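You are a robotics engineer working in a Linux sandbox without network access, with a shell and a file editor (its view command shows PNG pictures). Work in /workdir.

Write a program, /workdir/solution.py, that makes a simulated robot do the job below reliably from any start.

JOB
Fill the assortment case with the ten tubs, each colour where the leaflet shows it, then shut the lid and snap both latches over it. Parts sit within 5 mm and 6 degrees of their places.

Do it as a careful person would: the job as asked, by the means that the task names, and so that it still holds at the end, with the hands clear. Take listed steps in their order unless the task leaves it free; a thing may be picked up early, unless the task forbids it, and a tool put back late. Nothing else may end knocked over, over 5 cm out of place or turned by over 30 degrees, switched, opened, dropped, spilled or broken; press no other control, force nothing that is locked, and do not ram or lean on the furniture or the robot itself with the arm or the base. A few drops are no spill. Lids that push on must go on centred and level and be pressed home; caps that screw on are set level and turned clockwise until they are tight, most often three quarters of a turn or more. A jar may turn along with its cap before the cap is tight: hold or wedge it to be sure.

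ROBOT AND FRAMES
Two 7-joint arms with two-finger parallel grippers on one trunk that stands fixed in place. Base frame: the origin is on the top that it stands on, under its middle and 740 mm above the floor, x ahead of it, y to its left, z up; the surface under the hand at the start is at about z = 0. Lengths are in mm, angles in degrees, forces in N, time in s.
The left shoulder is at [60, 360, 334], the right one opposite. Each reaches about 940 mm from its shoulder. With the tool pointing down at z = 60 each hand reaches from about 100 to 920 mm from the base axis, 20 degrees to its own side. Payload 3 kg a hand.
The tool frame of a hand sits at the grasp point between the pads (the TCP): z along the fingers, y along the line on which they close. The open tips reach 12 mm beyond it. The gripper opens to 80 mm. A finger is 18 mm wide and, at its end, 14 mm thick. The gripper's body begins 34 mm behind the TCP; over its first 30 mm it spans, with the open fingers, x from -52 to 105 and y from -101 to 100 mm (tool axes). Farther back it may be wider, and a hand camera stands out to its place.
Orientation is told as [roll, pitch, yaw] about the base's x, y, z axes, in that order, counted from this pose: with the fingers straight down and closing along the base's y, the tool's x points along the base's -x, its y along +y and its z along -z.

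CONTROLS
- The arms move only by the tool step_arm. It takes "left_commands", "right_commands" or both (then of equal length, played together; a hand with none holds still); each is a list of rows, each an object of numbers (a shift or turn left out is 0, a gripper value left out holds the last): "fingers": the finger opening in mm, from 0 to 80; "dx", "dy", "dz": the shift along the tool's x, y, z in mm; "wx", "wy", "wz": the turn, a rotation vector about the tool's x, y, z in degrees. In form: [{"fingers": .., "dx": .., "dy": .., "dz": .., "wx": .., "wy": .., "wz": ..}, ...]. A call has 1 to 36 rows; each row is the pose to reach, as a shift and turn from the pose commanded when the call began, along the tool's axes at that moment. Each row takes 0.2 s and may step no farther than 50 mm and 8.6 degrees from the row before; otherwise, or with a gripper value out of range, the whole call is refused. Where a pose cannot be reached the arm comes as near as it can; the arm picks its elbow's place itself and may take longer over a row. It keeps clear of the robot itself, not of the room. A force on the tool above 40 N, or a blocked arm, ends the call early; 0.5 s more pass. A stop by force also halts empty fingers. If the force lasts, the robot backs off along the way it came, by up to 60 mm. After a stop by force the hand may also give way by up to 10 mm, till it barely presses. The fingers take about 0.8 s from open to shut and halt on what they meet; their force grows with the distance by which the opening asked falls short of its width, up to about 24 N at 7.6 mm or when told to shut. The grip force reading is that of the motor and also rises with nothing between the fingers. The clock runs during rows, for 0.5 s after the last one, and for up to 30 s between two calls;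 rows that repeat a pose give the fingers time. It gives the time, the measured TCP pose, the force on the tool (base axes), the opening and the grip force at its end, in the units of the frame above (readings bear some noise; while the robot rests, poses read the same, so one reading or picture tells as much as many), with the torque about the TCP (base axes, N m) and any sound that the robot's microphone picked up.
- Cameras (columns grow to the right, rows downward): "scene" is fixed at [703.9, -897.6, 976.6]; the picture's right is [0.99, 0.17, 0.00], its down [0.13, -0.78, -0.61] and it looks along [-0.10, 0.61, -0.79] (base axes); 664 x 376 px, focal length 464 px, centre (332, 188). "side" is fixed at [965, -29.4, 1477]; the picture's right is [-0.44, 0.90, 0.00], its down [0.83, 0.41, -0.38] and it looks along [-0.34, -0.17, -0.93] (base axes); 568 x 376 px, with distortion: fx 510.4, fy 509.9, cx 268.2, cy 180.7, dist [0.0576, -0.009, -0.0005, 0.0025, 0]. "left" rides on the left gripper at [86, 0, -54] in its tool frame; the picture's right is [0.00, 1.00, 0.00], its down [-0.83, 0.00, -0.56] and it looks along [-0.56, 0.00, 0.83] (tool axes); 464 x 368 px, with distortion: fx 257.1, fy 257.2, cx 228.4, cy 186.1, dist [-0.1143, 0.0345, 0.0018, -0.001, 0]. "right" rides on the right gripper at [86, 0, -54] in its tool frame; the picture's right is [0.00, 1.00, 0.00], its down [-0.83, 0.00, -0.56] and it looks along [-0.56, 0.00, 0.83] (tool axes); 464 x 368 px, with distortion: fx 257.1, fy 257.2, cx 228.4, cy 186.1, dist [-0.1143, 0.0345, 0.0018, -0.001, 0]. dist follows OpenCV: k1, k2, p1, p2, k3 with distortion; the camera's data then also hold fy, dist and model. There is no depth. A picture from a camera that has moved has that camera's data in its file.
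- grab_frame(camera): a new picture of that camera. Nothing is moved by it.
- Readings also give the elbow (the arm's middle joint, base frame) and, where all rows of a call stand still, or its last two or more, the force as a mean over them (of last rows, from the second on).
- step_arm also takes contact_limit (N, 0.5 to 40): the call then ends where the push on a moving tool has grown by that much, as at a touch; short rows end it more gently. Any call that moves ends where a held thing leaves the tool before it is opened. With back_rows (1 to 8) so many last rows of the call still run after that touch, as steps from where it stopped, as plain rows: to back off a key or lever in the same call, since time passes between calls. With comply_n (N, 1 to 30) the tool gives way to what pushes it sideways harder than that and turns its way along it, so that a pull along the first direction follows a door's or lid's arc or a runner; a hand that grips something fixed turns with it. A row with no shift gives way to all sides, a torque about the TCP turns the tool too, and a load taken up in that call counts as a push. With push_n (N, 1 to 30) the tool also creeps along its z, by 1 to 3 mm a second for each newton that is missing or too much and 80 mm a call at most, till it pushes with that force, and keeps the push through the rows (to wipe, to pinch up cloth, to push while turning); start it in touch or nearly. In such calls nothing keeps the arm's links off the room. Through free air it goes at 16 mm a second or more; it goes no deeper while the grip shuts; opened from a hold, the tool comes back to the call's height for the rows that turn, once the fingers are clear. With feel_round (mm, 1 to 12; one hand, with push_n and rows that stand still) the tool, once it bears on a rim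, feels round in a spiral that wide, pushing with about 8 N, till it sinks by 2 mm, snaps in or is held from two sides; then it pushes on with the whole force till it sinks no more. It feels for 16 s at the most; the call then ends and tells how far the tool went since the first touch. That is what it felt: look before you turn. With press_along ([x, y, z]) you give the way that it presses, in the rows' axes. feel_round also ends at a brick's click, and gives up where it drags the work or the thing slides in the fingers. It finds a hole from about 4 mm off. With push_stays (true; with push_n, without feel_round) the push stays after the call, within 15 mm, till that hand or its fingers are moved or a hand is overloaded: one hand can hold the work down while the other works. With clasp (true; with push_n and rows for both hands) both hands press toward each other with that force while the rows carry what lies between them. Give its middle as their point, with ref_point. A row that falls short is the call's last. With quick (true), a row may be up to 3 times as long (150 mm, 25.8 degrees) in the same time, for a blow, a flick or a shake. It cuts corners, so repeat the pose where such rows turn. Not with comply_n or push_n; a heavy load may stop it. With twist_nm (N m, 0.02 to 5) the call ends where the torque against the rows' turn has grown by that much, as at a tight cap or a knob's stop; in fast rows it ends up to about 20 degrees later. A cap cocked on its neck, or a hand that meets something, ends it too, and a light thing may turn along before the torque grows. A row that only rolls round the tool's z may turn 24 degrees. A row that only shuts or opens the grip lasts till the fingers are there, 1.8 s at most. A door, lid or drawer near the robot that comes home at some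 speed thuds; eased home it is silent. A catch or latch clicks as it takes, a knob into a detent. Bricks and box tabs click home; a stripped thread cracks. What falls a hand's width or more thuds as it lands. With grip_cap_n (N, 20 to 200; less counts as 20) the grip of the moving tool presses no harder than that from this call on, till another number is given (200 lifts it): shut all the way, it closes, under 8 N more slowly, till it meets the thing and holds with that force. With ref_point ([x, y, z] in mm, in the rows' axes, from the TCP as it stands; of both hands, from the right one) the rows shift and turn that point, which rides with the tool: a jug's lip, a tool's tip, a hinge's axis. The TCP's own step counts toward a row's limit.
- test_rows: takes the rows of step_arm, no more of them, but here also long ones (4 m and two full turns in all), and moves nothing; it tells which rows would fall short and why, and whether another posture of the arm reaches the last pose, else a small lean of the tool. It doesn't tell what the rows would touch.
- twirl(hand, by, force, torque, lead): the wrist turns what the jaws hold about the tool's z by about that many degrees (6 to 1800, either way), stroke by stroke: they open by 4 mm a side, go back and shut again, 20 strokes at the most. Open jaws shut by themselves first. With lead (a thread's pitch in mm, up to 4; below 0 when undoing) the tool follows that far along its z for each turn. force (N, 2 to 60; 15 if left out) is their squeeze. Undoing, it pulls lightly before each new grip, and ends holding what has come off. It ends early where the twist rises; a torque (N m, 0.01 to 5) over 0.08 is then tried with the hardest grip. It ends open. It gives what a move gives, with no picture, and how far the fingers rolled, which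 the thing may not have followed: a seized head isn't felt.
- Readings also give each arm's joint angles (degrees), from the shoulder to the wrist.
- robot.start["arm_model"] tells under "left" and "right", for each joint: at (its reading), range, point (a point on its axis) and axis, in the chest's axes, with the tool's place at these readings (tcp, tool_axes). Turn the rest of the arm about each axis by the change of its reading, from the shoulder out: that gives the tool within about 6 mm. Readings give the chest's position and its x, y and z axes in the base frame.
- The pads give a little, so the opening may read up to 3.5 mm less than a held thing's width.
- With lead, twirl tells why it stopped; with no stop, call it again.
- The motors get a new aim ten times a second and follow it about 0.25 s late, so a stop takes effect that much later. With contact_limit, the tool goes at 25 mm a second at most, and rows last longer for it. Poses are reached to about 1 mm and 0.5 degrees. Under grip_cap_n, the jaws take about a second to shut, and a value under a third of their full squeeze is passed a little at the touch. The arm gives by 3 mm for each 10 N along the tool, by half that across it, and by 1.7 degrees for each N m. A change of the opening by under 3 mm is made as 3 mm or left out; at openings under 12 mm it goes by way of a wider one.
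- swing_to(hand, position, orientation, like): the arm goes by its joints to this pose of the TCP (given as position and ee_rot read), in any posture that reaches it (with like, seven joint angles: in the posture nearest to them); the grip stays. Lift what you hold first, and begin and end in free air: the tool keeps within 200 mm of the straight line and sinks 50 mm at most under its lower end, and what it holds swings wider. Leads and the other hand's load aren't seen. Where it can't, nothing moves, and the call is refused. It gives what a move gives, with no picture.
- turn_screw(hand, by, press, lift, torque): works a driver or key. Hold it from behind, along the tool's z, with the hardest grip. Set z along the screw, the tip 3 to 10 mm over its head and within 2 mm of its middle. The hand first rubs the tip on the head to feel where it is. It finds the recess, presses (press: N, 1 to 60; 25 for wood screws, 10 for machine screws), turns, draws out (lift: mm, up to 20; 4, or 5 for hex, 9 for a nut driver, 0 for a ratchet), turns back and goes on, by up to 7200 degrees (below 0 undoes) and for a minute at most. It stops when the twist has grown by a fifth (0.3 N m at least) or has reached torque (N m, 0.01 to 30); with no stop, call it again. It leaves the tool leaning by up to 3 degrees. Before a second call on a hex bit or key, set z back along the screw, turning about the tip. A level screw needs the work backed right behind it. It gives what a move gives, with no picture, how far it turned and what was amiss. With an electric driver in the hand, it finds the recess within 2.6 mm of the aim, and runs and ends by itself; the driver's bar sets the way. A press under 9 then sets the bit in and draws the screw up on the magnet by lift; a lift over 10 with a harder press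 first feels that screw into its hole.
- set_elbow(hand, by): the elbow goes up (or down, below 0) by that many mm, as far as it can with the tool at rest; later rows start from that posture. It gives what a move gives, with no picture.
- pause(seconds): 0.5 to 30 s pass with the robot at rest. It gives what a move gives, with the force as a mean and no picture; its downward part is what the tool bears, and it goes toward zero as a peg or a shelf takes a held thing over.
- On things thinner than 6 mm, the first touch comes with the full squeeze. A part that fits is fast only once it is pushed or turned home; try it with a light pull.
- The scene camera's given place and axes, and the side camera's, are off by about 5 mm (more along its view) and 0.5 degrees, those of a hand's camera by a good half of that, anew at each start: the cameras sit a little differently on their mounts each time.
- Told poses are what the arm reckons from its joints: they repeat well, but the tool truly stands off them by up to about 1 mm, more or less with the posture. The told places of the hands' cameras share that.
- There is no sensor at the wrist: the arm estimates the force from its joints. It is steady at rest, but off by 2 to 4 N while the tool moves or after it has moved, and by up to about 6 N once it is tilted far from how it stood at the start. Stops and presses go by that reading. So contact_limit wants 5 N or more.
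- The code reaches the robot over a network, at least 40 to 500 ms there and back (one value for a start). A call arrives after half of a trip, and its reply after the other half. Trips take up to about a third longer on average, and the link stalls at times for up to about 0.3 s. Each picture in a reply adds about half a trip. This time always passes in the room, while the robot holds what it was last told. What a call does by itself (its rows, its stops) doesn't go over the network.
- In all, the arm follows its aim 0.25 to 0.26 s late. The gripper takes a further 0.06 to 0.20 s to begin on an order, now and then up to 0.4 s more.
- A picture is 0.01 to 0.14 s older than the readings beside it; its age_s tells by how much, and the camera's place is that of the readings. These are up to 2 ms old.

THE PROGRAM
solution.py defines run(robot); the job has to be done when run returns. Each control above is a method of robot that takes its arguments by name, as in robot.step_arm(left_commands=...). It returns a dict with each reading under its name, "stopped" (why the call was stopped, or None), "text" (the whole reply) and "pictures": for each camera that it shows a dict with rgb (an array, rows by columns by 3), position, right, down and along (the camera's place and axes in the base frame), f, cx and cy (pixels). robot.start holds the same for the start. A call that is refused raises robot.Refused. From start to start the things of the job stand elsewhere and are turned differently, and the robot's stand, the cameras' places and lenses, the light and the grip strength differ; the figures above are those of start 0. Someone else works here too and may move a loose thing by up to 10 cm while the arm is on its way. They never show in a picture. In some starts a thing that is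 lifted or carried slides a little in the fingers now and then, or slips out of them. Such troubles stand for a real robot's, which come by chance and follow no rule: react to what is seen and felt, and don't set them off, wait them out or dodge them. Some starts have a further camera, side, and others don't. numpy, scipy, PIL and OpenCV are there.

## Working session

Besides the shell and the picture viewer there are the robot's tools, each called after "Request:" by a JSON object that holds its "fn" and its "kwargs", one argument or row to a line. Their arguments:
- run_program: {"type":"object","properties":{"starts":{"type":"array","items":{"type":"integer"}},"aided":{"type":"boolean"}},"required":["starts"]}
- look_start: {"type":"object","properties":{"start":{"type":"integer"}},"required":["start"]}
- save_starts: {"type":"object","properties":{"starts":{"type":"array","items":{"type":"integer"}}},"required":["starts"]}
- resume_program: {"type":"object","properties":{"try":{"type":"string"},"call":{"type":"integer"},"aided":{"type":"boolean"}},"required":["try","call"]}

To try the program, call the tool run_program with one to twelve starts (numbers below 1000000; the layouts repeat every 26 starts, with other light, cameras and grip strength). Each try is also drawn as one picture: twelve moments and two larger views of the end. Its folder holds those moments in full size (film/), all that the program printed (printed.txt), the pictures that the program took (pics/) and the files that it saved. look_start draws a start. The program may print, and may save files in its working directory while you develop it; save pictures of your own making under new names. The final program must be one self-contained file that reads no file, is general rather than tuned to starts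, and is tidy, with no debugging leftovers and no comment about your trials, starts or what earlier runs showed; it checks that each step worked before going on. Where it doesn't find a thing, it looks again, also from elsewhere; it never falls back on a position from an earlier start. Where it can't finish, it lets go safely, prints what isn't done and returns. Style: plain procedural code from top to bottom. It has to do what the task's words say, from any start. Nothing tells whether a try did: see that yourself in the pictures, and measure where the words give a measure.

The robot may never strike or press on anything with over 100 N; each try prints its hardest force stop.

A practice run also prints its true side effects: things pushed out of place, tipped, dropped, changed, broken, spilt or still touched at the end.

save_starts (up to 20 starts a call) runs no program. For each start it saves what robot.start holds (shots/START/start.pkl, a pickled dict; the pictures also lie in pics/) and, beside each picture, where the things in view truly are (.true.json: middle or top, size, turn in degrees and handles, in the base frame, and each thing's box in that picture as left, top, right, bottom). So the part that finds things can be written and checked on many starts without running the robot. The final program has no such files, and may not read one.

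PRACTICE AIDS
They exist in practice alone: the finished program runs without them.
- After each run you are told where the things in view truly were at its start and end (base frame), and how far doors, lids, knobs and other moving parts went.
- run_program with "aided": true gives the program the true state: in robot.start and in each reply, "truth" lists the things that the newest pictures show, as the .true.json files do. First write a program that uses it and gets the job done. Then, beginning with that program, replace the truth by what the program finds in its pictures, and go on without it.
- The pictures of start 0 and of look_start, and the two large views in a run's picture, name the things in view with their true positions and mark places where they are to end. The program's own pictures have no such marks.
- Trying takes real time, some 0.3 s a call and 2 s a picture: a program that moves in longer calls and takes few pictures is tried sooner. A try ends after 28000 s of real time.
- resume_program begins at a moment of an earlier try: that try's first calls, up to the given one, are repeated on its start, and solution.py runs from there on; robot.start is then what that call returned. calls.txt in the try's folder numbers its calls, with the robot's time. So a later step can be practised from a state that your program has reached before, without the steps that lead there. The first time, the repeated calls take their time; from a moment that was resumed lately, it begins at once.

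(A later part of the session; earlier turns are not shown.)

```bash
cd /workdir && cat src/f_plan.py src/g_look.py
```

```text
# ---------------------------------------------------------------- planning; a cost of inf means that it can't be done

HOVER = 100
PITCHES = (0, 10, -10, 20, -20, 30, -30, 38, -38, 46, -46, 52, -52)
DEPTH_COSTS = {5: 0, 10: 2, -1: 4}
OFFSET_COSTS = {0: 0, 10: 4, -10: 4, 16: 16, -16: 16}
RELEASES = ((0, 0, range(2, 27, 2)), (5, 0.4, range(10, 25, 2)), (28, 2.3, range(4, 11, 2)))  # lean, shift back, drops
TIPS = block((-9, 9), (-14, 14), (-5, 12))


def reach(hand, place):
    return np.linalg.norm(place[:2] - S["shoulder"][hand][:2])


def nearer_hand(place):
    return min(HANDS, key=lambda hand: reach(hand, place))


def alike(pose, other):
    return abs(pose - other)[:3, :3].max() < 0.3 and abs(pose - other).max() < 20


def reach_cost(hand, pose):
    angles = posture(hand, pose)
    if angles is None or any(name == hand and alike(pose, other) for name, other in S["barred"]):
        return np.inf
    return 0.1 * max(reach(hand, pose[:3, 3]) - 700, 0) + 0.1 * max(abs(angles[6] + 45) - 110, 0) + 0.15 * abs(angles[2])


def grips(tub):
    """Ways to hold a tub, the plainest first: cost, the tool's pose in the tub's frame, and the width between the pads."""
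    half, up, found = TUB[tub["colour"]]["solid"].max(0), tub["pose"][2, :3], []
    for face, across, flip in itertools.product(range(3), range(3), (1, -1)):
        if face == across or abs(up[face]) < 0.5 or half[across] > 30:
            continue
        square, y, z = np.eye(4), flip * np.eye(3)[across], -np.sign(up[face]) * np.eye(3)[face]
        square[:3, :3] = np.transpose([np.cross(y, z), y, z])
        for pitch, depth, offset in itertools.product(PITCHES, DEPTH_COSTS, OFFSET_COSTS):
            grip = square @ frame((offset, 0, depth - half[face]), (0, pitch, 0))
            pose = tub["pose"] @ grip
            lean = np.degrees(np.arccos(np.clip(-pose[2, 2], -1, 1)))
            misses = sum(alike(pose, missed) for missed in S["missed"])
            if lean < 54:
                cost = 0.1 * abs(pitch) + 0.1 * lean + OFFSET_COSTS[offset] + DEPTH_COSTS[depth] + 10 * misses
                found.append((cost, grip, 2 * half[across]))
    return sorted(found, key=lambda entry: entry[0])


def way_in(tub, grip, width):
    """The best straight way to a grip and back: cost, the shift out to where the hand hovers, the fingers' opening."""
    pose, body, others = tub["pose"] @ grip, tub_solid(tub), things(tub)
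    best = np.inf, None, None
    if gap(apply(pose, finger_solids(width)), others) < 0:
        return best
    for cost, way in enumerate((-pose[:3, 2], UP)):
        shifts = [way * part * HOVER for part in (0, 0.15, 0.35, 0.65, 1)] + [way * HOVER + UP * rise for rise in (40, 90)]
        for spare in (16, 9):
            hand = hand_solids(pose, width + spare)
            room = gap([hand + shift for shift in shifts], [TABLE_TOP, body, *others])
            total = 2 * cost + 2.5 * max(7.5 - room, 0)
            if room > 2 and total < best[0] and gap([body + shift for shift in shifts], others) > min(gap(body, others), 4) - 2:
                best = total, way * HOVER, width + spare
        if best[0] < 2:
            break
    return best


def best_release(hand, start, colour, grip, width, slot):
    """Where to let a tub go so that it drops into its pocket: cost, and the tool's poses over the case and at the release.

    The tub may lean toward the latches, about its front edge, to keep the hand clear of the lid.
    """
    around, best = things(), (np.inf, None)
    for flip, (roll, shift, rises) in itertools.product((0, 180), RELEASES):
        cost, poses = np.inf, None
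        for rise in reversed(rises):
            edge = frame((slot["place"][0], slot["place"][1] - 24.3 + shift, FLOOR + rise), (roll, 0, 0))
            pose = S["case"] @ edge @ frame((0, 24.3, 22), (0, 0, flip))
            room = gap([hand_solids(shifted(pose @ grip, UP * height), width, width + 16) for height in (0, 20, 50)], around)
            if room < 1.5 or gap(apply(pose, TUB[colour]["solid"]), around) < -0.6:
                break
            if (total := 0.2 * rise + 0.7 * roll + 3 * max(3.5 - room, 0)) < cost:
                cost, poses = total, [shifted(pose @ grip, UP * (RIM + 18 - FLOOR - rise)), pose @ grip]
        if cost < best[0]:
            cost += reach_cost(hand, poses[1]) + 0.03 * apart(start, poses[1])[1]
            best = min(best, (cost, poses), key=lambda entry: entry[0])
    return best


def gates(hand, start, hover):
    """Stations on a low way round the case to its front, so that a tub that slips out falls only a little, on the table."""
    (x, y, height), (goal_x, _, goal_height) = apply(inverse(S["case"]), [start[:3, 3], hover[:3, 3]])
    corner, gate = start.copy(), hover.copy()
    corner[:3, 3] = apply(S["case"], (np.copysign(185, x), -105, max(height, goal_height)))
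    gate[:3, 3] = apply(S["case"], (goal_x, -105, goal_height))
    return [pose for pose in ([corner, gate] if y > -70 else [gate])
            if reach_cost(hand, pose) < 15 and gap(hand_solids(pose, 80), things()) > 20]


def turns_left(colour, pose):
    """How many quarter turns stand a tub up from the side on which it would come to rest."""
    axis = abs(pose[2, :3]).argmax()
    if axis == 2:
        return 0 if pose[2, 2] > 0 else 2
    return 2 if axis == 1 and colour in BIG else 1


def best_pitch(colour, grip):
    """How to lean the tool to set a tub down most nearly upright: cost, pitch, and the tool's height as the tub touches."""
    found = [(np.inf, 0, 0)]
    for pitch in range(-52, 53, 4):
        hand = tool_pose((0, 0, 0), 0, pitch)
        pose = hand @ inverse(grip)
        tilt = np.degrees(np.arccos(min(abs(pose[2, :3]).max(), 1)))
        if tilt < 24:
            height = -apply(pose, TUB[colour]["solid"])[:, 2].min()
            if hand_solids(hand, 70)[..., 2].min() + height > 14:
                found.append((60 * turns_left(colour, pose) + 0.5 * tilt + 0.1 * abs(pitch), pitch, height))
    return min(found)


def best_spot(hand, colour, grip, for_both):
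    """The tool's pose as a tub touches the table at an even, open place in easy reach, if need be of both hands; or None."""
    cost, pitch, height = best_pitch(colour, grip)
    around, rated = things(), []
    for rough, place in S["spots"] if cost < np.inf else ():
        room = gap(block((-35, 35), (-35, 35), (0, 200)) + place, around, 70)
        stretch = max(abs(reach(taker, place) - 560) for taker in (HANDS if for_both else [hand]))
        if room > 10 and abs(reach(hand, place) - 560) < 220:
            rated.append((100 * rough - 0.6 * room + 0.3 * max(stretch - 100, 0) + 0.03 * apart(tool(hand), frame(place))[0], place))
    for _, place in sorted(rated, key=lambda entry: entry[0])[:12]:
        outward = np.degrees(np.arctan2(*(place - S["shoulder"][hand])[1::-1]))
        for yaw in sorted(outward + np.arange(0, 360, 45), key=lambda yaw: abs(wrap(yaw - lean_and_yaw(tool(hand))[1]))):
            pose = tool_pose(place + UP * height, yaw, pitch)
            if gap([hand_solids(shifted(pose, UP * rise), 80) for rise in (0, 60, 120)], around) > 10 and reach_cost(hand, pose) < 12:
                return pose
    return None


def plan_move(tub, slot):
    """The best way to take a tub to its pocket, or without a slot to a better place on the table. None if there is none."""
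    best = dict(cost=np.inf)
    for cost, grip, width in grips(tub):
        if cost >= best["cost"]:
            break
        if not slot:
            cost += best_pitch(tub["colour"], grip)[0]
        if cost >= best["cost"] or slot and grip[2, 3] < 11.5:
            continue
        tight, back, spread = way_in(tub, grip, width)
        for hand in HANDS if cost + tight < best["cost"] else ():
            pose = tub["pose"] @ grip
            total = cost + tight + 2 * (hand != S["hand"]) + reach_cost(hand, pose)
            extra, release = 0, []
            if slot and total < best["cost"]:
                extra, release = best_release(hand, pose, tub["colour"], grip, width, slot)
            if total + extra < best["cost"] and posture(hand, shifted(pose, back)) is not None:
                best = dict(cost=total + extra, tub=tub, slot=slot, hand=hand, grip=grip, width=width, back=back,
                            spread=spread, release=release)
    return best if best["cost"] < np.inf else None


def open_pairs():
    """The empty pockets that may be filled now, each with its tub, the front row first.

    A big tub at the back goes in before all others, as it needs the pockets before it empty.
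    """
    empty, pairs = [slot for slot in S["slots"] if not slot["filled"]], []
    for colour in COLOURS:
        slots, tubs = ([entry for entry in entries if entry["colour"] == colour] for entries in (empty, S["tubs"]))
        pairs += min((list(zip(order, tubs)) for order in itertools.permutations(slots)), key=lambda chosen: sum(
            apart(seat_pose(slot), tub["pose"])[0] ** 2 for slot, tub in chosen))
    first = [slot["place"][0] for slot in empty if slot["colour"] in BIG and slot["place"][1] > 0]
    pairs.sort(key=lambda pair: (pair[0]["place"][0] not in first, pair[0]["place"][1]))
    return [(slot, tub) for slot, tub in pairs if slot["place"][1] > 0 or all(abs(slot["place"][0] - x) > 55 for x in first)]


def lid_arc(flip, first_roll):
    """Poses and openings by which the fingers, astride the lid's tab, tip the lid over and let it down gently."""
    poses, widths = [], []
    for angle in np.interp(np.arange(35), (0, 5, 11, 17, 23, 28, 34), (LID_OPEN, 80, 40, 15, 6, 2, -2)):
        width = np.interp(angle, (10, 60), (40, 22))
        tab = apply(frame(HINGE, (-angle, 0, 0)), (0, -LID_REACH, 0))
        offset = 0, np.interp(angle, (85, LID_OPEN), (width / 2, 0)), np.interp(angle, (0, 70), (2, -2))
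        roll = np.interp(angle, (0, 70, LID_OPEN), (30, max(10, first_roll), first_roll))
        poses.append(S["case"] @ frame(tab, (roll, 0, 0)) @ tool_pose(offset, flip))
        widths.append(width)
    return poses, widths


def plan_lid():
    """The hand that shuts the lid, with its poses and openings, or None."""
    best, found = np.inf, None
    for hand, flip, first_roll in itertools.product(HANDS, (0, 180), (-10, 5, 20)):
        poses, widths = lid_arc(flip, first_roll)
        cost = 0.3 * (first_roll + 10) + max(reach_cost(hand, pose) for pose in poses[::11])
        if cost < best and gap([apply(pose, HAND) for pose in poses[:8]], things()) > 8:
            best, found = cost, (hand, poses, widths)
    return found


def tip_pose(turn, x, y, z, toward):
    """The tool in the case's frame with its shut tips at x, reaching as far as y (toward is 1 or -1) and down to z."""
    tips = apply(turn, TIPS)
    return S["case"] @ shifted(turn, (x - tips[4:, 0].mean(), y - toward * (toward * tips[:, 1]).max(), z - tips[:, 2].min()))


def latch_arc(turn, x):
    """Poses by which a fingertip raises a latch by its free end until it rests before the snap."""
    angles = np.radians(np.linspace(LATCH_OPEN, 8, 10))
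    ends = np.c_[LATCH_Y - 1.5 - LATCH_REACH * np.sin(angles), LATCH_Z + LATCH_REACH * np.cos(angles)]
    return [tip_pose(turn, x, y, z - 8, 1) for y, z in [ends[0] - (8, 0), *ends]]


def plan_latch(x):
    """Unlike ways to snap a latch, the best first: the hand and poses that push it, and the other's pose behind the case."""
    around, outward, options = things(), S["case"][:3, 1], {}
    for hand, pushes in itertools.product(HANDS, (True, False)):
        options[hand, pushes] = []
        for yaw, sway, lean in itertools.product((0, 30, -30, 60, -60, 180), (0, 18, -18), (0,) if pushes else (15, 28)):
            turn = frame(turn=(-lean, 0, 0)) @ frame(turn=(0, sway, 0)) @ tool_pose((0, 0, 0), yaw + (90 if pushes else -90))
            poses = latch_arc(turn, x) if pushes else [tip_pose(turn, x, 61, 38, -1)]
            last = shifted(poses[-1], outward * 12 * pushes)
            cost = 0.15 * min(abs(yaw), 70) + 0.4 * abs(sway) + 0.1 * lean + reach_cost(hand, last)
            clear = gap(hand_solids(shifted(poses[0], outward * 4 * (not pushes)), 0), around) > 4
            if cost < np.inf and clear and posture(hand, poses[0]) is not None:
                options[hand, pushes].append((cost, poses, [*hand_solids(last, 0), *arm_solids(hand, posture(hand, last))]))
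    plans = []
    for hand in HANDS:
        for pusher, backer in itertools.product(options[hand, True], options[other_hand(hand), False]):
            room = gap(pusher[2], backer[2], 50)
            if room > 3:
                plans.append((pusher[0] + backer[0] - 0.3 * room, hand, pusher[1], backer[1][0]))
    unlike = []
    for _, hand, arc, backing in sorted(plans, key=lambda plan: plan[0]):
        if all(hand != other[0] or apart(arc[0], other[1][0])[1] + apart(backing, other[2])[1] > 70 for other in unlike):
            unlike.append((hand, arc, backing))
    return unlike


# ---------------------------------------------------------------- looking about

SWEEPS = ((530, 0), (620, 25), (430, -25))


def view_pose(place, distance, yaw, pitch):
    """The tool's pose in which the hand's camera looks at a place from that far."""
    pose = tool_pose(place, yaw, pitch)
    return shifted(pose, -pose[:3, :3] @ (CAMERA_AT + CAMERA_ALONG * distance))


def views_round(hand, place, distance, pitch=10):
    return [view_pose(place, distance, yaw if hand == "right" else -yaw, pitch) for yaw in (0, 90, 180, -60, 45)]


def look_from(hand, poses, most=9):
    """Pictures from the first so many of these poses that the hand can get to."""
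    take_turn(hand)
    pics = []
    for pose in poses:
        if len(pics) < most and reach_cost(hand, pose) < np.inf and gap(hand_solids(pose, 80), things()) > 20:
            if travel(hand, pose, None if S["held"] else 80):
                pics.append(snap(hand))
            elif S["held"] and not holding(hand):
                break
    return pics


def without_load(pics):
    return [masked(pic, [held_solid(pic["tool"])]) for pic in pics] if S["held"] else pics


def sweep(x, yaw):
    """Pictures of the whole table."""
    return [pic for hand, ys in zip(HANDS, ((-620, -450, -280, -110), (210, 40, -130)))
            for pic in look_from(hand, [tool_pose((x, y, 350), yaw, 20) for y in ys])]


def read_leaflet():
    for hand, x, y, yaw in (("left", 480, 60, -170), ("left", 520, 170, -160), ("left", 470, -50, -185), ("right", 520, -60, 165)):
        pics = look_from(hand, [tool_pose((x, y, 350), yaw, -5)])
        found = pics and find_leaflet(pics)
        if found:
            S["leaflet"], S["slots"] = found
            return True
    return False


def calibrate(hand, pics):
    """Works out how a hand's camera sits on its mount from the case and the upright tubs, seen from several sides."""
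    pics = [pic for pic in pics if pic["hand"] == hand]
    lidless = [masked(pic, apply(S["case"], lid_solids(S["lid"]))) for pic in pics]
    tubs = [(TUB[tub["colour"]], tub["colour"], tub["pose"], LOOSE, lidless) for tub in S["tubs"] if tub["pose"][2, 2] > 0.8]
    shape, colour, pose, spread, clear = case_thing(S["case"], pics)
    pose = refine([(shape, colour, pose, np.add(spread, (0, 0, 0.8, 0, 0, 0)), clear), *tubs], (7, 4, 3, 2, 2), hand)[0][0]
    S["case"] = shifted(pose, -pose[2, 3] * UP)


def survey():
    """Finds the case, the leaflet's plan, the tubs and free places. True if the case and the plan were found."""
    pics = []
    for x, yaw in SWEEPS:
        if S["case"] is None:
            pics += sweep(x, yaw)
            S["case"] = find_case(pics, TABLE)
    if S["case"] is None or not read_leaflet():
        return False
    find_missing(pics, TABLE)
    for hand in reversed(HANDS):
        pics += look_from(hand, views_round(hand, apply(S["case"], 30 * UP), 350), 3)
        calibrate(hand, pics)
    S["tubs"] = []
    find_missing(pics, TABLE)
    S["spots"] = find_spots(pics)
    return True


def search_near(place):
    """Looks for missing tubs round a place."""
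    place, hand = np.array([*place[:2], 25]), nearer_hand(place)
    pics = look_from(hand, views_round(hand, place, 310, 5), 3)
    if pics:
        find_missing(pics, area_round(frame(place), 170), close=True)


def search():
    """Looks for missing tubs behind, before and in the case, then all over the table."""
    for place in ((-70, 110, 0), (70, 110, 0), (0, -60, 0)):
        if missing_colours():
            search_near(apply(S["case"], place))
    for x, yaw in SWEEPS:
        if missing_colours():
            find_missing(sweep(x, yaw), TABLE)


def locate_case(hand):
    """Looks down on the case and brings its pose up to date, also if it was moved. Gives the picture in a list, else []."""
    for _ in range(3):
        yaw = lean_and_yaw(tool(hand))[1]
        yaws = sorted(heading(S["case"]) + np.array([90, -90]), key=lambda other: abs(wrap(other - yaw)))
        above = [view_pose(apply(S["case"], (0, -20, 330)), 0, other, 20) for other in yaws]
        pics = look_from(hand, above + views_round(hand, apply(S["case"], 30 * UP), 350), 1)
        if not pics:
            break
        shape, colour, pose, spread, clear = case_thing(S["case"], without_load(pics))
        pose, doubt = refine([(shape, colour, pose, spread, clear)], (6, 3, 2, 2))[0]
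        if quality(shape, pose, clear, colour, 0.3) > 0.55 and doubt[:2].max() < 0.6:
            S["case"], S["case_seen_by"] = pose, hand
            return pics
        pics = without_load(pics + look_from(hand, views_round(hand, apply(S["case"], 30 * UP), 420), 2))
        pose = find_case(pics, area_round(S["case"], 160))
        if pose is not None:
            S["case"] = refine([case_thing(pose, pics)], (6, 3, 2))[0][0]
    return []


def case_has_moved(pic):
    """Whether a picture from close by shows that the case isn't where it was."""
    return quality(CASE, S["case"], case_thing(S["case"], without_load([pic]))[4], "solid", 0.05) < 0.33


def seated(slot, pics):
    """Whether the pictures show the right tub level in a pocket, and the pose that fits it best."""
    colour, seat = slot["colour"], seat_pose(slot)
    pose, merit = refit(TUB[colour]["top"], colour, seat, (3, 3, 3, 3, 3, 3), pics, (7, 4, 2, 2))
    distance, angle = apart(seat @ frame(22 * UP), pose @ frame(22 * UP))
    return merit > 0.5 and distance < 3.5 and angle < 4.5, pose
```

```bash
cd /workdir && cat src/h_job.py src/z_dev.py
```

```text
# ---------------------------------------------------------------- filling the case

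def forget(tub):
    S["tubs"] = [other for other in S["tubs"] if other is not tub]


def holding(hand):
    return bool(S["held"]) and -8 < opening(hand) - S["held"]["width"] < 4


def check_hold(hand, pic):
    """Measures how the tub sits in the fingers. False if it is gone or can't be made out."""
    if not holding(hand):
        return False
    pose, merit = find_held(pic, S["held"]["colour"], S["held"]["grip"])
    if merit > 190:
        S["held"]["grip"] = inverse(pose) @ pic["tool"]
    return merit > 190


def take(plan):
    """Looks at a tub once more from close by, grips it and lifts it. True if it is in the fingers."""
    hand, tub, grip, colour = plan["hand"], plan["tub"], plan["grip"], plan["tub"]["colour"]
    planned = tub["pose"] @ grip
    hover = shifted(planned, plan["back"])
    carry = plan["release"] and [hover, *gates(hand, hover, plan["release"][0]), *plan["release"]]
    take_turn(hand)
    if not travel(hand, hover, plan["spread"], [planned, *carry]):
        S["barred"].append((hand, planned))
        return False
    pic = unhidden(snap(hand), tub["pose"][:3, 3], things(tub))
    seen, merit = refit(TUB[colour], colour, tub["pose"], LOOSE, [pic], (9, 5, 3, 2))
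    if merit < 0.55:
        S["missed"].append(planned)
        forget(tub)
        return False
    tub["pose"] = seen
    pose = tub["pose"] @ grip
    cost, back, spread = way_in(tub, grip, plan["width"])
    if cost == np.inf or max(apart(pose, planned)) > 12:
        return False
    play(hand, glide(tool(hand), shifted(pose, back), 15) + glide(shifted(pose, back), shifted(pose, 0.4 * back), 20), spread)
    forget(tub)
    if feel(hand, pose) < 3:
        set_fingers(hand, 0)
        S["held"] = dict(colour=colour, grip=grip, width=plan["width"], origin=pose)
    if not holding(hand):
        S["missed"].append(pose)
        set_fingers(hand, spread)
        S["held"] = None
    move(hand, shifted(tool(hand), back), 12)
    return holding(hand)


def let_go(hand):
    set_fingers(hand, S["held"]["width"] + 16)
    S["held"] = None
    move(hand, shifted(tool(hand), 80 * UP), 15)


def release_for(hand, slot):
    """The tool's poses with the held tub just over the case and at its release, or None."""
    held = S["held"]
    return best_release(hand, tool(hand), held["colour"], held["grip"], held["width"], slot)[1] if holding(hand) else None


def carry(hand, slot):
    """Takes the held tub to the front of the case, as far as there is a low way."""
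    poses = release_for(hand, slot)
    stations = gates(hand, tool(hand), poses[0]) if poses else []
    while stations and holding(hand):
        go_along(hand, route(hand, stations.pop(0), onward=stations + poses))


def put_in(hand, slot):
    """Lowers the held tub into its pocket and lets it go. False if it is still held or was lost on the way."""
    just_located = False
    for _ in range(5):
        poses = release_for(hand, slot)
        if not poses or not travel(hand, poses[0], onward=poses[1:]):
            return False
        pic = snap(hand)
        poses = check_hold(hand, pic) and release_for(hand, slot)
        if not poses:
            return False
        if max(apart(tool(hand), poses[0])) > 14:
            continue
        if just_located or not case_has_moved(pic):
            S["case_seen_by"] = None
            move(hand, poses[0])
            feel(hand, poses[1])
            if holding(hand) and held_solid(tool(hand))[:, 2].min() < RIM - 12:
                let_go(hand)
                return True
            move(hand, shifted(poses[0], 20 * UP))
        just_located = holding(hand) and bool(locate_case(hand))
    return False


def press_home(hand, slot, pose):
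    """Presses on a tub that stands proud, and draws it toward its place."""
    top = apply(pose, TUB[slot["colour"]]["solid"][4:])
    high = (top.mean(0) + top[top[:, 2].argmax()]) / 2
    toward = (seat_pose(slot)[:3, 3] - apply(pose, -22 * UP)) * [1, 1, 0]
    for yaw in (90, -90):
        touch = frame(high + 12 * UP, (0, 0, heading(S["case"]))) @ tool_pose((0, 0, 0), yaw, -12 * np.sign(yaw) - 10 * (yaw < 0))
        if gap(apply(touch, HAND), things()) > 3 and travel(hand, shifted(touch, 25 * UP), 0, [touch]):
            feel(hand, shifted(touch, -5 * UP), 10)
            move(hand, shifted(tool(hand), np.clip(toward, -4, 4) - 1.5 * UP))
            move(hand, shifted(tool(hand), 80 * UP))
            set_fingers(hand, 80)
            return


def check_seat(hand, slot):
    """Marks a pocket as filled if its tub is seen to sit in it, if need be after pressing it home."""
    good, pose = seated(slot, [snap(hand)] + locate_case(hand))
    for presses_left in (2, 1, 0):
        if good:
            break
        good, pose = seated(slot, locate_case(hand) + look_from(hand, views_round(hand, seat_pose(slot)[:3, 3], 290, 15), 2))
        if not good and presses_left and apart(pose, seat_pose(slot))[0] < 12:
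            press_home(hand, slot, pose)
    slot["filled"] = good


def set_down(hand):
    """Stands the held tub on a free place, or else where it came from, and lets it go once it touches."""
    held = S["held"]
    was_upright = (held["origin"] @ inverse(held["grip"]))[2, 2] > 0.8
    for _ in range(4):
        spot = best_spot(hand, held["colour"], held["grip"], was_upright)
        pose = held["origin"] if spot is None else spot
        if travel(hand, shifted(pose, 65 * UP), onward=[pose]) and holding(hand):
            check_hold(hand, snap(hand))
            feel(hand, shifted(pose, -12 * UP), 6)
            if holding(hand) and (spot is None or held_solid(tool(hand))[:, 2].min() < 22):
                let_go(hand)
                return
            move(hand, shifted(pose, 80 * UP))
        if not holding(hand):
            return
        S["spots"] = [(rough, place) for rough, place in S["spots"] if np.linalg.norm((place - pose[:3, 3])[:2]) > 70]


def next_move():
    """The next tub to move: into its pocket, else to a better place, else out of the way of one that can't be had."""
    pairs = open_pairs()
    for slot, tub in pairs:
        if not tub["sure"]:
            return dict(tub=tub)
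        plan = plan_move(tub, slot) or S["detours"].count(tub["colour"]) < 7 and plan_move(tub, None)
        if plan:
            return plan
    for _, tub in pairs:
        for other in sorted(S["tubs"], key=lambda other: apart(other["pose"], tub["pose"])[0]):
            plan = other is not tub and apart(other["pose"], tub["pose"])[0] < 130 and plan_move(other, None)
            if plan:
                return plan
    return None


def move_tub(plan):
    """Carries a plan out. Wherever the tub doesn't end in its pocket, it is looked for again."""
    tub, hand, slot = plan["tub"], plan.get("hand"), plan.get("slot")
    missing, place = len(missing_colours()), tub["pose"][:3, 3]
    if slot and S["case_seen_by"] != hand:
        locate_case(hand)
    if not hand:
        forget(tub)
    elif take(plan):
        if check_hold(hand, snap(hand)) and slot:
            carry(hand, slot)
            if put_in(hand, slot):
                check_seat(hand, slot)
        if holding(hand):
            S["detours"].append(tub["colour"])
            set_down(hand)
        place = tool(hand)[:3, 3]
    if holding(S["hand"]):
        return
    S["held"] = None
    if len(missing_colours()) > missing:
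        search_near(place)
    if len(missing_colours()) > missing:
        search()


def all_seated():
    """Looks the filled case over from several sides. A pocket whose tub doesn't sit in it counts as empty again."""
    hand = nearer_hand(S["case"][:3, 3])
    pics = locate_case(hand) + look_from(hand, views_round(hand, apply(S["case"], 40 * UP), 300, 15), 2)
    for slot in S["slots"]:
        good, pose = seated(slot, pics)
        if not good:
            press_home(hand, slot, pose)
            check_seat(hand, slot)
    return all(slot["filled"] for slot in S["slots"])


def fill_case():
    search()
    for _ in range(45):
        if all(slot["filled"] for slot in S["slots"]) and all_seated():
            return True
        plan = next_move()
        if plan is None:
            S["tubs"], S["barred"] = [], []
            locate_case(nearer_hand(S["case"][:3, 3]))
            search()
            plan = next_move()
        if plan is None:
            return False
        move_tub(plan)
        if S["held"]:
            return False
    return False


# ---------------------------------------------------------------- the lid and the latches

def lid_height(hand, limit):
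    """Feels with the shut fingertips how high the lid's front stands."""
    turn = frame(turn=turn_of(inverse(S["case"]) @ tool(hand)))
    touch = tip_pose(turn, 0, -60, LID_TOP, -1)
    play(hand, glide(tool(hand), shifted(touch, 22 * UP), 15), 0)
    feel(hand, shifted(touch, -8 * UP), limit)
    height = LID_TOP + tool(hand)[2, 3] - touch[2, 3]
    move(hand, shifted(touch, 30 * UP))
    return height


def shut_lid():
    for _ in range(6):
        plan = plan_lid()
        plan = plan and locate_case(plan[0]) and plan_lid()
        if not plan:
            continue
        hand, poses, widths = plan
        take_turn(hand)
        if not travel(hand, shifted(poses[0], 50 * UP), widths[0], poses):
            S["barred"].append((hand, poses[0]))
            continue
        if feel(hand, poses[0]) > 3 or not play(hand, poses, widths):
            move(hand, shifted(tool(hand), 70 * UP))
            continue
        front = shifted(tool(hand), -10 * S["case"][:3, 1])
        play(hand, [front, *glide(front, shifted(front, 35 * UP), 15)])
        height = lid_height(hand, 7)
        if height > LID_TOP + 2:
            height = lid_height(hand, 22)
        move(hand, shifted(tool(hand), 60 * UP))
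        if height > LID_TOP - 3.5:
            S["lid"] = 0
            return height < LID_TOP + 3
    return False


def come_down(hand, poses, away):
    """Brings shut fingers down beside the case, from the given side, to the first of some poses."""
    near = shifted(poses[0], 10 * away)
    if not travel(hand, shifted(near, 20 * away + 70 * UP), 0, [near, *poses]):
        return False
    return move(hand, near) and move(hand, poses[0], 4) and apart(tool(hand), poses[0])[0] < 2.5


def take_places(hand, arc, backing):
    """Brings one hand before a latch and the other behind the case, whichever has to go first."""
    jobs = [(other_hand(hand), [backing], S["case"][:3, 1]), (hand, arc, -S["case"][:3, 1])]
    for first, second in (jobs, jobs[::-1]):
        take_turn(first[0])
        if come_down(*first) and come_down(*second):
            return True
        draw_back(hand)
    return False


def draw_back(hand):
    """Takes both hands off the case, the given one to its front."""
    low = [(mover, side * S["case"][:3, 1]) for mover, side in ((hand, -1), (other_hand(hand), 1)) if tool(mover)[2, 3] < 90]
    for mover, away in low:
        move(mover, shifted(tool(mover), 22 * away), 5)
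    for mover, away in low:
        move(mover, shifted(tool(mover), 20 * away + 80 * UP))


def push_latch(hand, arc):
    """Raises a latch and pushes it on in small steps. True if it clicked."""
    back, unloaded = S["case"][:3, 1], force(hand)
    S["heard"] = ""
    going = play(hand, arc)
    for _ in range(24):
        if going and "click" not in S["heard"] and (unloaded - force(hand)) @ back < 35:
            going = move(hand, shifted(tool(hand), 2 * back))
    draw_back(hand)
    return "click" in S["heard"]


def snap_latch(x):
    for attempt in range(5):
        plans = locate_case(nearer_hand(S["case"][:3, 3])) and plan_latch(x)
        if plans and take_places(*plans[attempt % len(plans)]) and push_latch(*plans[attempt % len(plans)][:2]):
            S["latches"][x] = 0
            return True
    return False


# ---------------------------------------------------------------- the job

def do_job():
    """Gives what was left undone, or None."""
    for hand in reversed(HANDS):
        move(hand, raised(tool(hand), 380))
    if not survey():
        return "nothing was done: the case or the leaflet's plan wasn't found"
    if not fill_case():
        empty = ", ".join(slot["colour"] for slot in S["slots"] if not slot["filled"])
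        return f"tubs not seated ({empty}); the lid and the latches are open"
    if not shut_lid():
        return "the lid isn't shut and the latches are open"
    left = [x for x in LATCH_X if not snap_latch(x)]
    return f"{len(left)} of the two latches didn't click" if left else None


def clear_away():
    """Sets down what is still held and takes both hands out of the way."""
    hand = S["hand"]
    if holding(hand):
        feel(hand, shifted(tool(hand), -UP * tool(hand)[2, 3]), 6)
        let_go(hand)
    for hand in (*HANDS, HANDS[0]):
        park(hand)


def run(robot):
    start = robot.start
    chest = frame(start["chest position"])
    chest[:3, :3] = np.transpose(start["chest axes"])
    S.clear()
    S.update(robot=robot, now=dict(start), chest=chest, hand="right", heard="", wood={}, case=None, case_seen_by=None,
             leaflet=None, slots=[], tubs=[], spots=[], held=None, missed=[], barred=[], detours=[], lid=LID_OPEN,
             latches={x: LATCH_OPEN for x in LATCH_X}, eye={hand: np.eye(4) for hand in HANDS})
    S["shoulder"] = {hand: arm(hand, joints(hand))[1][1] for hand in HANDS}
    S["mount"] = {hand: inverse(tool(hand)) @ told_pose(start["pictures"][hand]) for hand in HANDS}
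    undone = do_job()
    clear_away()
    print(f"Not done: {undone}." if undone else "Done: ten tubs seated, the lid shut and both latches snapped.")


import pickle, time, traceback, copy
np.set_printoptions(suppress=True, linewidth=200, precision=1)
D = dict(n=0, truth=[], depth=0, states={}, log=open("log.txt", "w"))
def say(*a):
    print(f"{D['n']:4d} {S['now']['clock']:5.0f}s" + " " * D["depth"], *a, file=D["log"], flush=True)
def state():
    return copy.deepcopy({k: v for k, v in S.items() if k not in ("robot", "now", "spots")})
class Proxy:
    def __init__(s, robot): s.r = robot; s.start = robot.start; s.Refused = robot.Refused
    def __getattr__(s, name):
        def call(**k):
            try: r = getattr(s.r, name)(**k)
            except s.r.Refused as e:
                D["n"] += 1; say("REFUSED", name, str(e)[:200]); raise
            D["n"] += 1
            if r.get("truth"): D["truth"] = r["truth"]
            if name == "grab_frame": D["states"][D["n"]] = dict(S=state(), width=opening(k["camera"]), hand=k["camera"], truth=r.get("truth"), raw={a: b for a, b in r["pictures"][k["camera"]].items() if a != "rgb"})
            if name == "swing_to": say("swing", k["hand"], np.array(k["like"]), "->", np.array(r[k["hand"] + "_joint angles"]))
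            if name == "test_rows" and "fall short" in r["text"]: say("VETO", r["text"][:130])
            if r.get("stopped"): say("STOP", str(r["stopped"])[:75].replace("the force on the tool", "force"))
            if r.get("heard"): say("heard", r["heard"])
            if name == "step_arm":
                h = "left" if "left_commands" in k else "right"; row = k[h + "_commands"][-1]
                goal = tool(h) @ frame([row.get(a, 0) for a in ("dx", "dy", "dz")], [row.get(a, 0) for a in ("wx", "wy", "wz")])
                miss = np.linalg.norm(goal[:3, 3] - r[h + "_position"])
                if miss > 6 and not r.get("stopped"): say("SHORT", h, round(miss, 1), np.array(r[h + "_joint angles"]), r["text"][:200].replace("\n", " "))
            return r
        return call
def true_of(name, place):
    c = [t for t in D["truth"] if t["name"] == name]
    return min(c, key=lambda t: np.linalg.norm(np.subtract(t["centre"], place))) if c else None
def tub_text(colour, pose):
    t = true_of(colour + " tub", pose[:3, 3])
    text = f"{colour} {pose[:3, 3]} tilt{np.degrees(np.arccos(min(pose[2, 2], 1))):.0f}"
    return text + (f" err{pose[:3, 3] - t['centre']} tilt{t['tilt']:.0f}" if t else "")
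def case_text():
    t = true_of("assortment case", (0, 0, 0))
    if not t or S["case"] is None: return str(S["case"] is not None and S["case"][:2, 3])
    E = inverse(frame([*t["centre"][:2], 0], (0, 0, t["yaw"])) @ frame((0, 2.7, 0))) @ S["case"]
    return f"case {S['case'][:2, 3]} {heading(S['case']):.1f} err{E[:2, 3]} {heading(E):.1f}"
def hook(name, before=None, after=None):
    f = globals()[name]
    def g(*a, **k):
        if before: say(name, before(*a, **k))
        D["depth"] += 1
        try: r = f(*a, **k)
        finally: D["depth"] -= 1
        text = after(r, *a, **k) if after else None
        if text is not None: say(name, "=", text)
        return r
    globals()[name] = g
_quality = quality
def quality(*a, **k):
    D["q"] = _quality(*a, **k); return D["q"]
_seated = seated
def seated(slot, pics):
    good, pose = _seated(slot, pics)
    t = true_of(slot["colour"] + " tub", seat_pose(slot)[:3, 3])
    if t and SEAT_BY_TRUTH:
        return bool(np.linalg.norm(seat_pose(slot)[:3, 3] - t["centre"]) < 5.5 and t["tilt"] < 4), pose
    return good, pose
SEAT_BY_TRUTH = True
def held_text(r, hand, pic):
    t = S["held"] and true_of(S["held"]["colour"] + " tub", pic["tool"][:3, 3])
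    return f"{r} w{opening(hand)} est{inverse(S['held']['grip'])[:3, 3]} true{apply(inverse(pic['tool']), t['centre'])}" if t else str(r)
hook("check_hold", None, held_text)
hook("survey", None, lambda r: f"{r} {case_text()} eye {[np.r_[e[:3, 3], turn_of(e)] for e in S['eye'].values()]} missing {missing_colours()} spots {len(S['spots'])}")
hook("move_tub", lambda p: tub_text(p["tub"]["colour"], p["tub"]["pose"]) + (f" {p['hand']} cost{p['cost']:.0f} w{p['width']:.0f} at{p['grip'][:3, 3]} -> {p['slot']['place'] if p['slot'] else 'spot'}" if "hand" in p else " study"))
hook("refit", None, lambda r, shape, colour, pose, *a: f"q{r[1]:.2f} moved{(inverse(pose) @ r[0])[:3, 3]}{turn_of(inverse(pose) @ r[0])} " + tub_text(colour, r[0]))
hook("take", None, lambda r, p: f"{r} w{opening(p['hand'])}")
hook("locate_case", None, lambda r, *a: f"{bool(r)} q{D['q']:.2f} {case_text()}")
hook("feel", None, lambda r, h, *a: f"left {r:.1f} F{force(h)}" + (f" low{held_solid(tool(h))[:, 2].min():.0f}" if S["held"] else ""))
hook("case_has_moved", None, lambda r, *a: f"{r} q{D['q']:.2f}" if r else None)
hook("find_held", None, lambda r, pic, colour, grip: f"m{r[1]:.0f} slid{(inverse(pic['tool']) @ r[0])[:3, 3] - inverse(grip)[:3, 3]} {apart(r[0], pic['tool'] @ inverse(grip))[1]:.0f}deg" if r[1] < 230 or max(apart(r[0], pic['tool'] @ inverse(grip))) > 3.5 else None)
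hook("put_in", None, lambda r, *a: r)
hook("check_seat", None, lambda r, h, slot: slot["filled"])
hook("press_home", lambda *a: "")
hook("set_down", lambda *a: "")
hook("search_near", lambda p: p, lambda r, p: f"missing {missing_colours()} " + (tub_text(S["tubs"][-1]["colour"], S["tubs"][-1]["pose"]) if S["tubs"] else ""))
hook("search", None, lambda r: f"missing {missing_colours()}")
hook("sweep", lambda *a: a)
hook("travel", None, lambda r, h, goal, *a, **k: None if r else f"FAILED {h} {goal[:3, 3]} at {tool(h)[:3, 3]} {joints(h)}")
hook("all_seated", None, lambda r: r)
hook("lid_height", None, lambda r, *a: f"{r:.1f}")
hook("shut_lid", None, lambda r: r)
hook("take_places", None, lambda r, h, *a: f"{r} {h}")
hook("draw_back", lambda h: f"F{force(h)} at{apply(inverse(S['case']), tool(h)[:3, 3])}")
hook("snap_latch", None, lambda r, x: r)
_run = run
def run(robot):
    try: _run(Proxy(robot))
    except Exception:
        traceback.print_exc(file=D["log"]); print("CRASH", traceback.format_exc()[-300:])
    D["log"].flush()
    pickle.dump(dict(states=D["states"], end=state(), spots=S["spots"]), open("states.pkl", "wb"))
```

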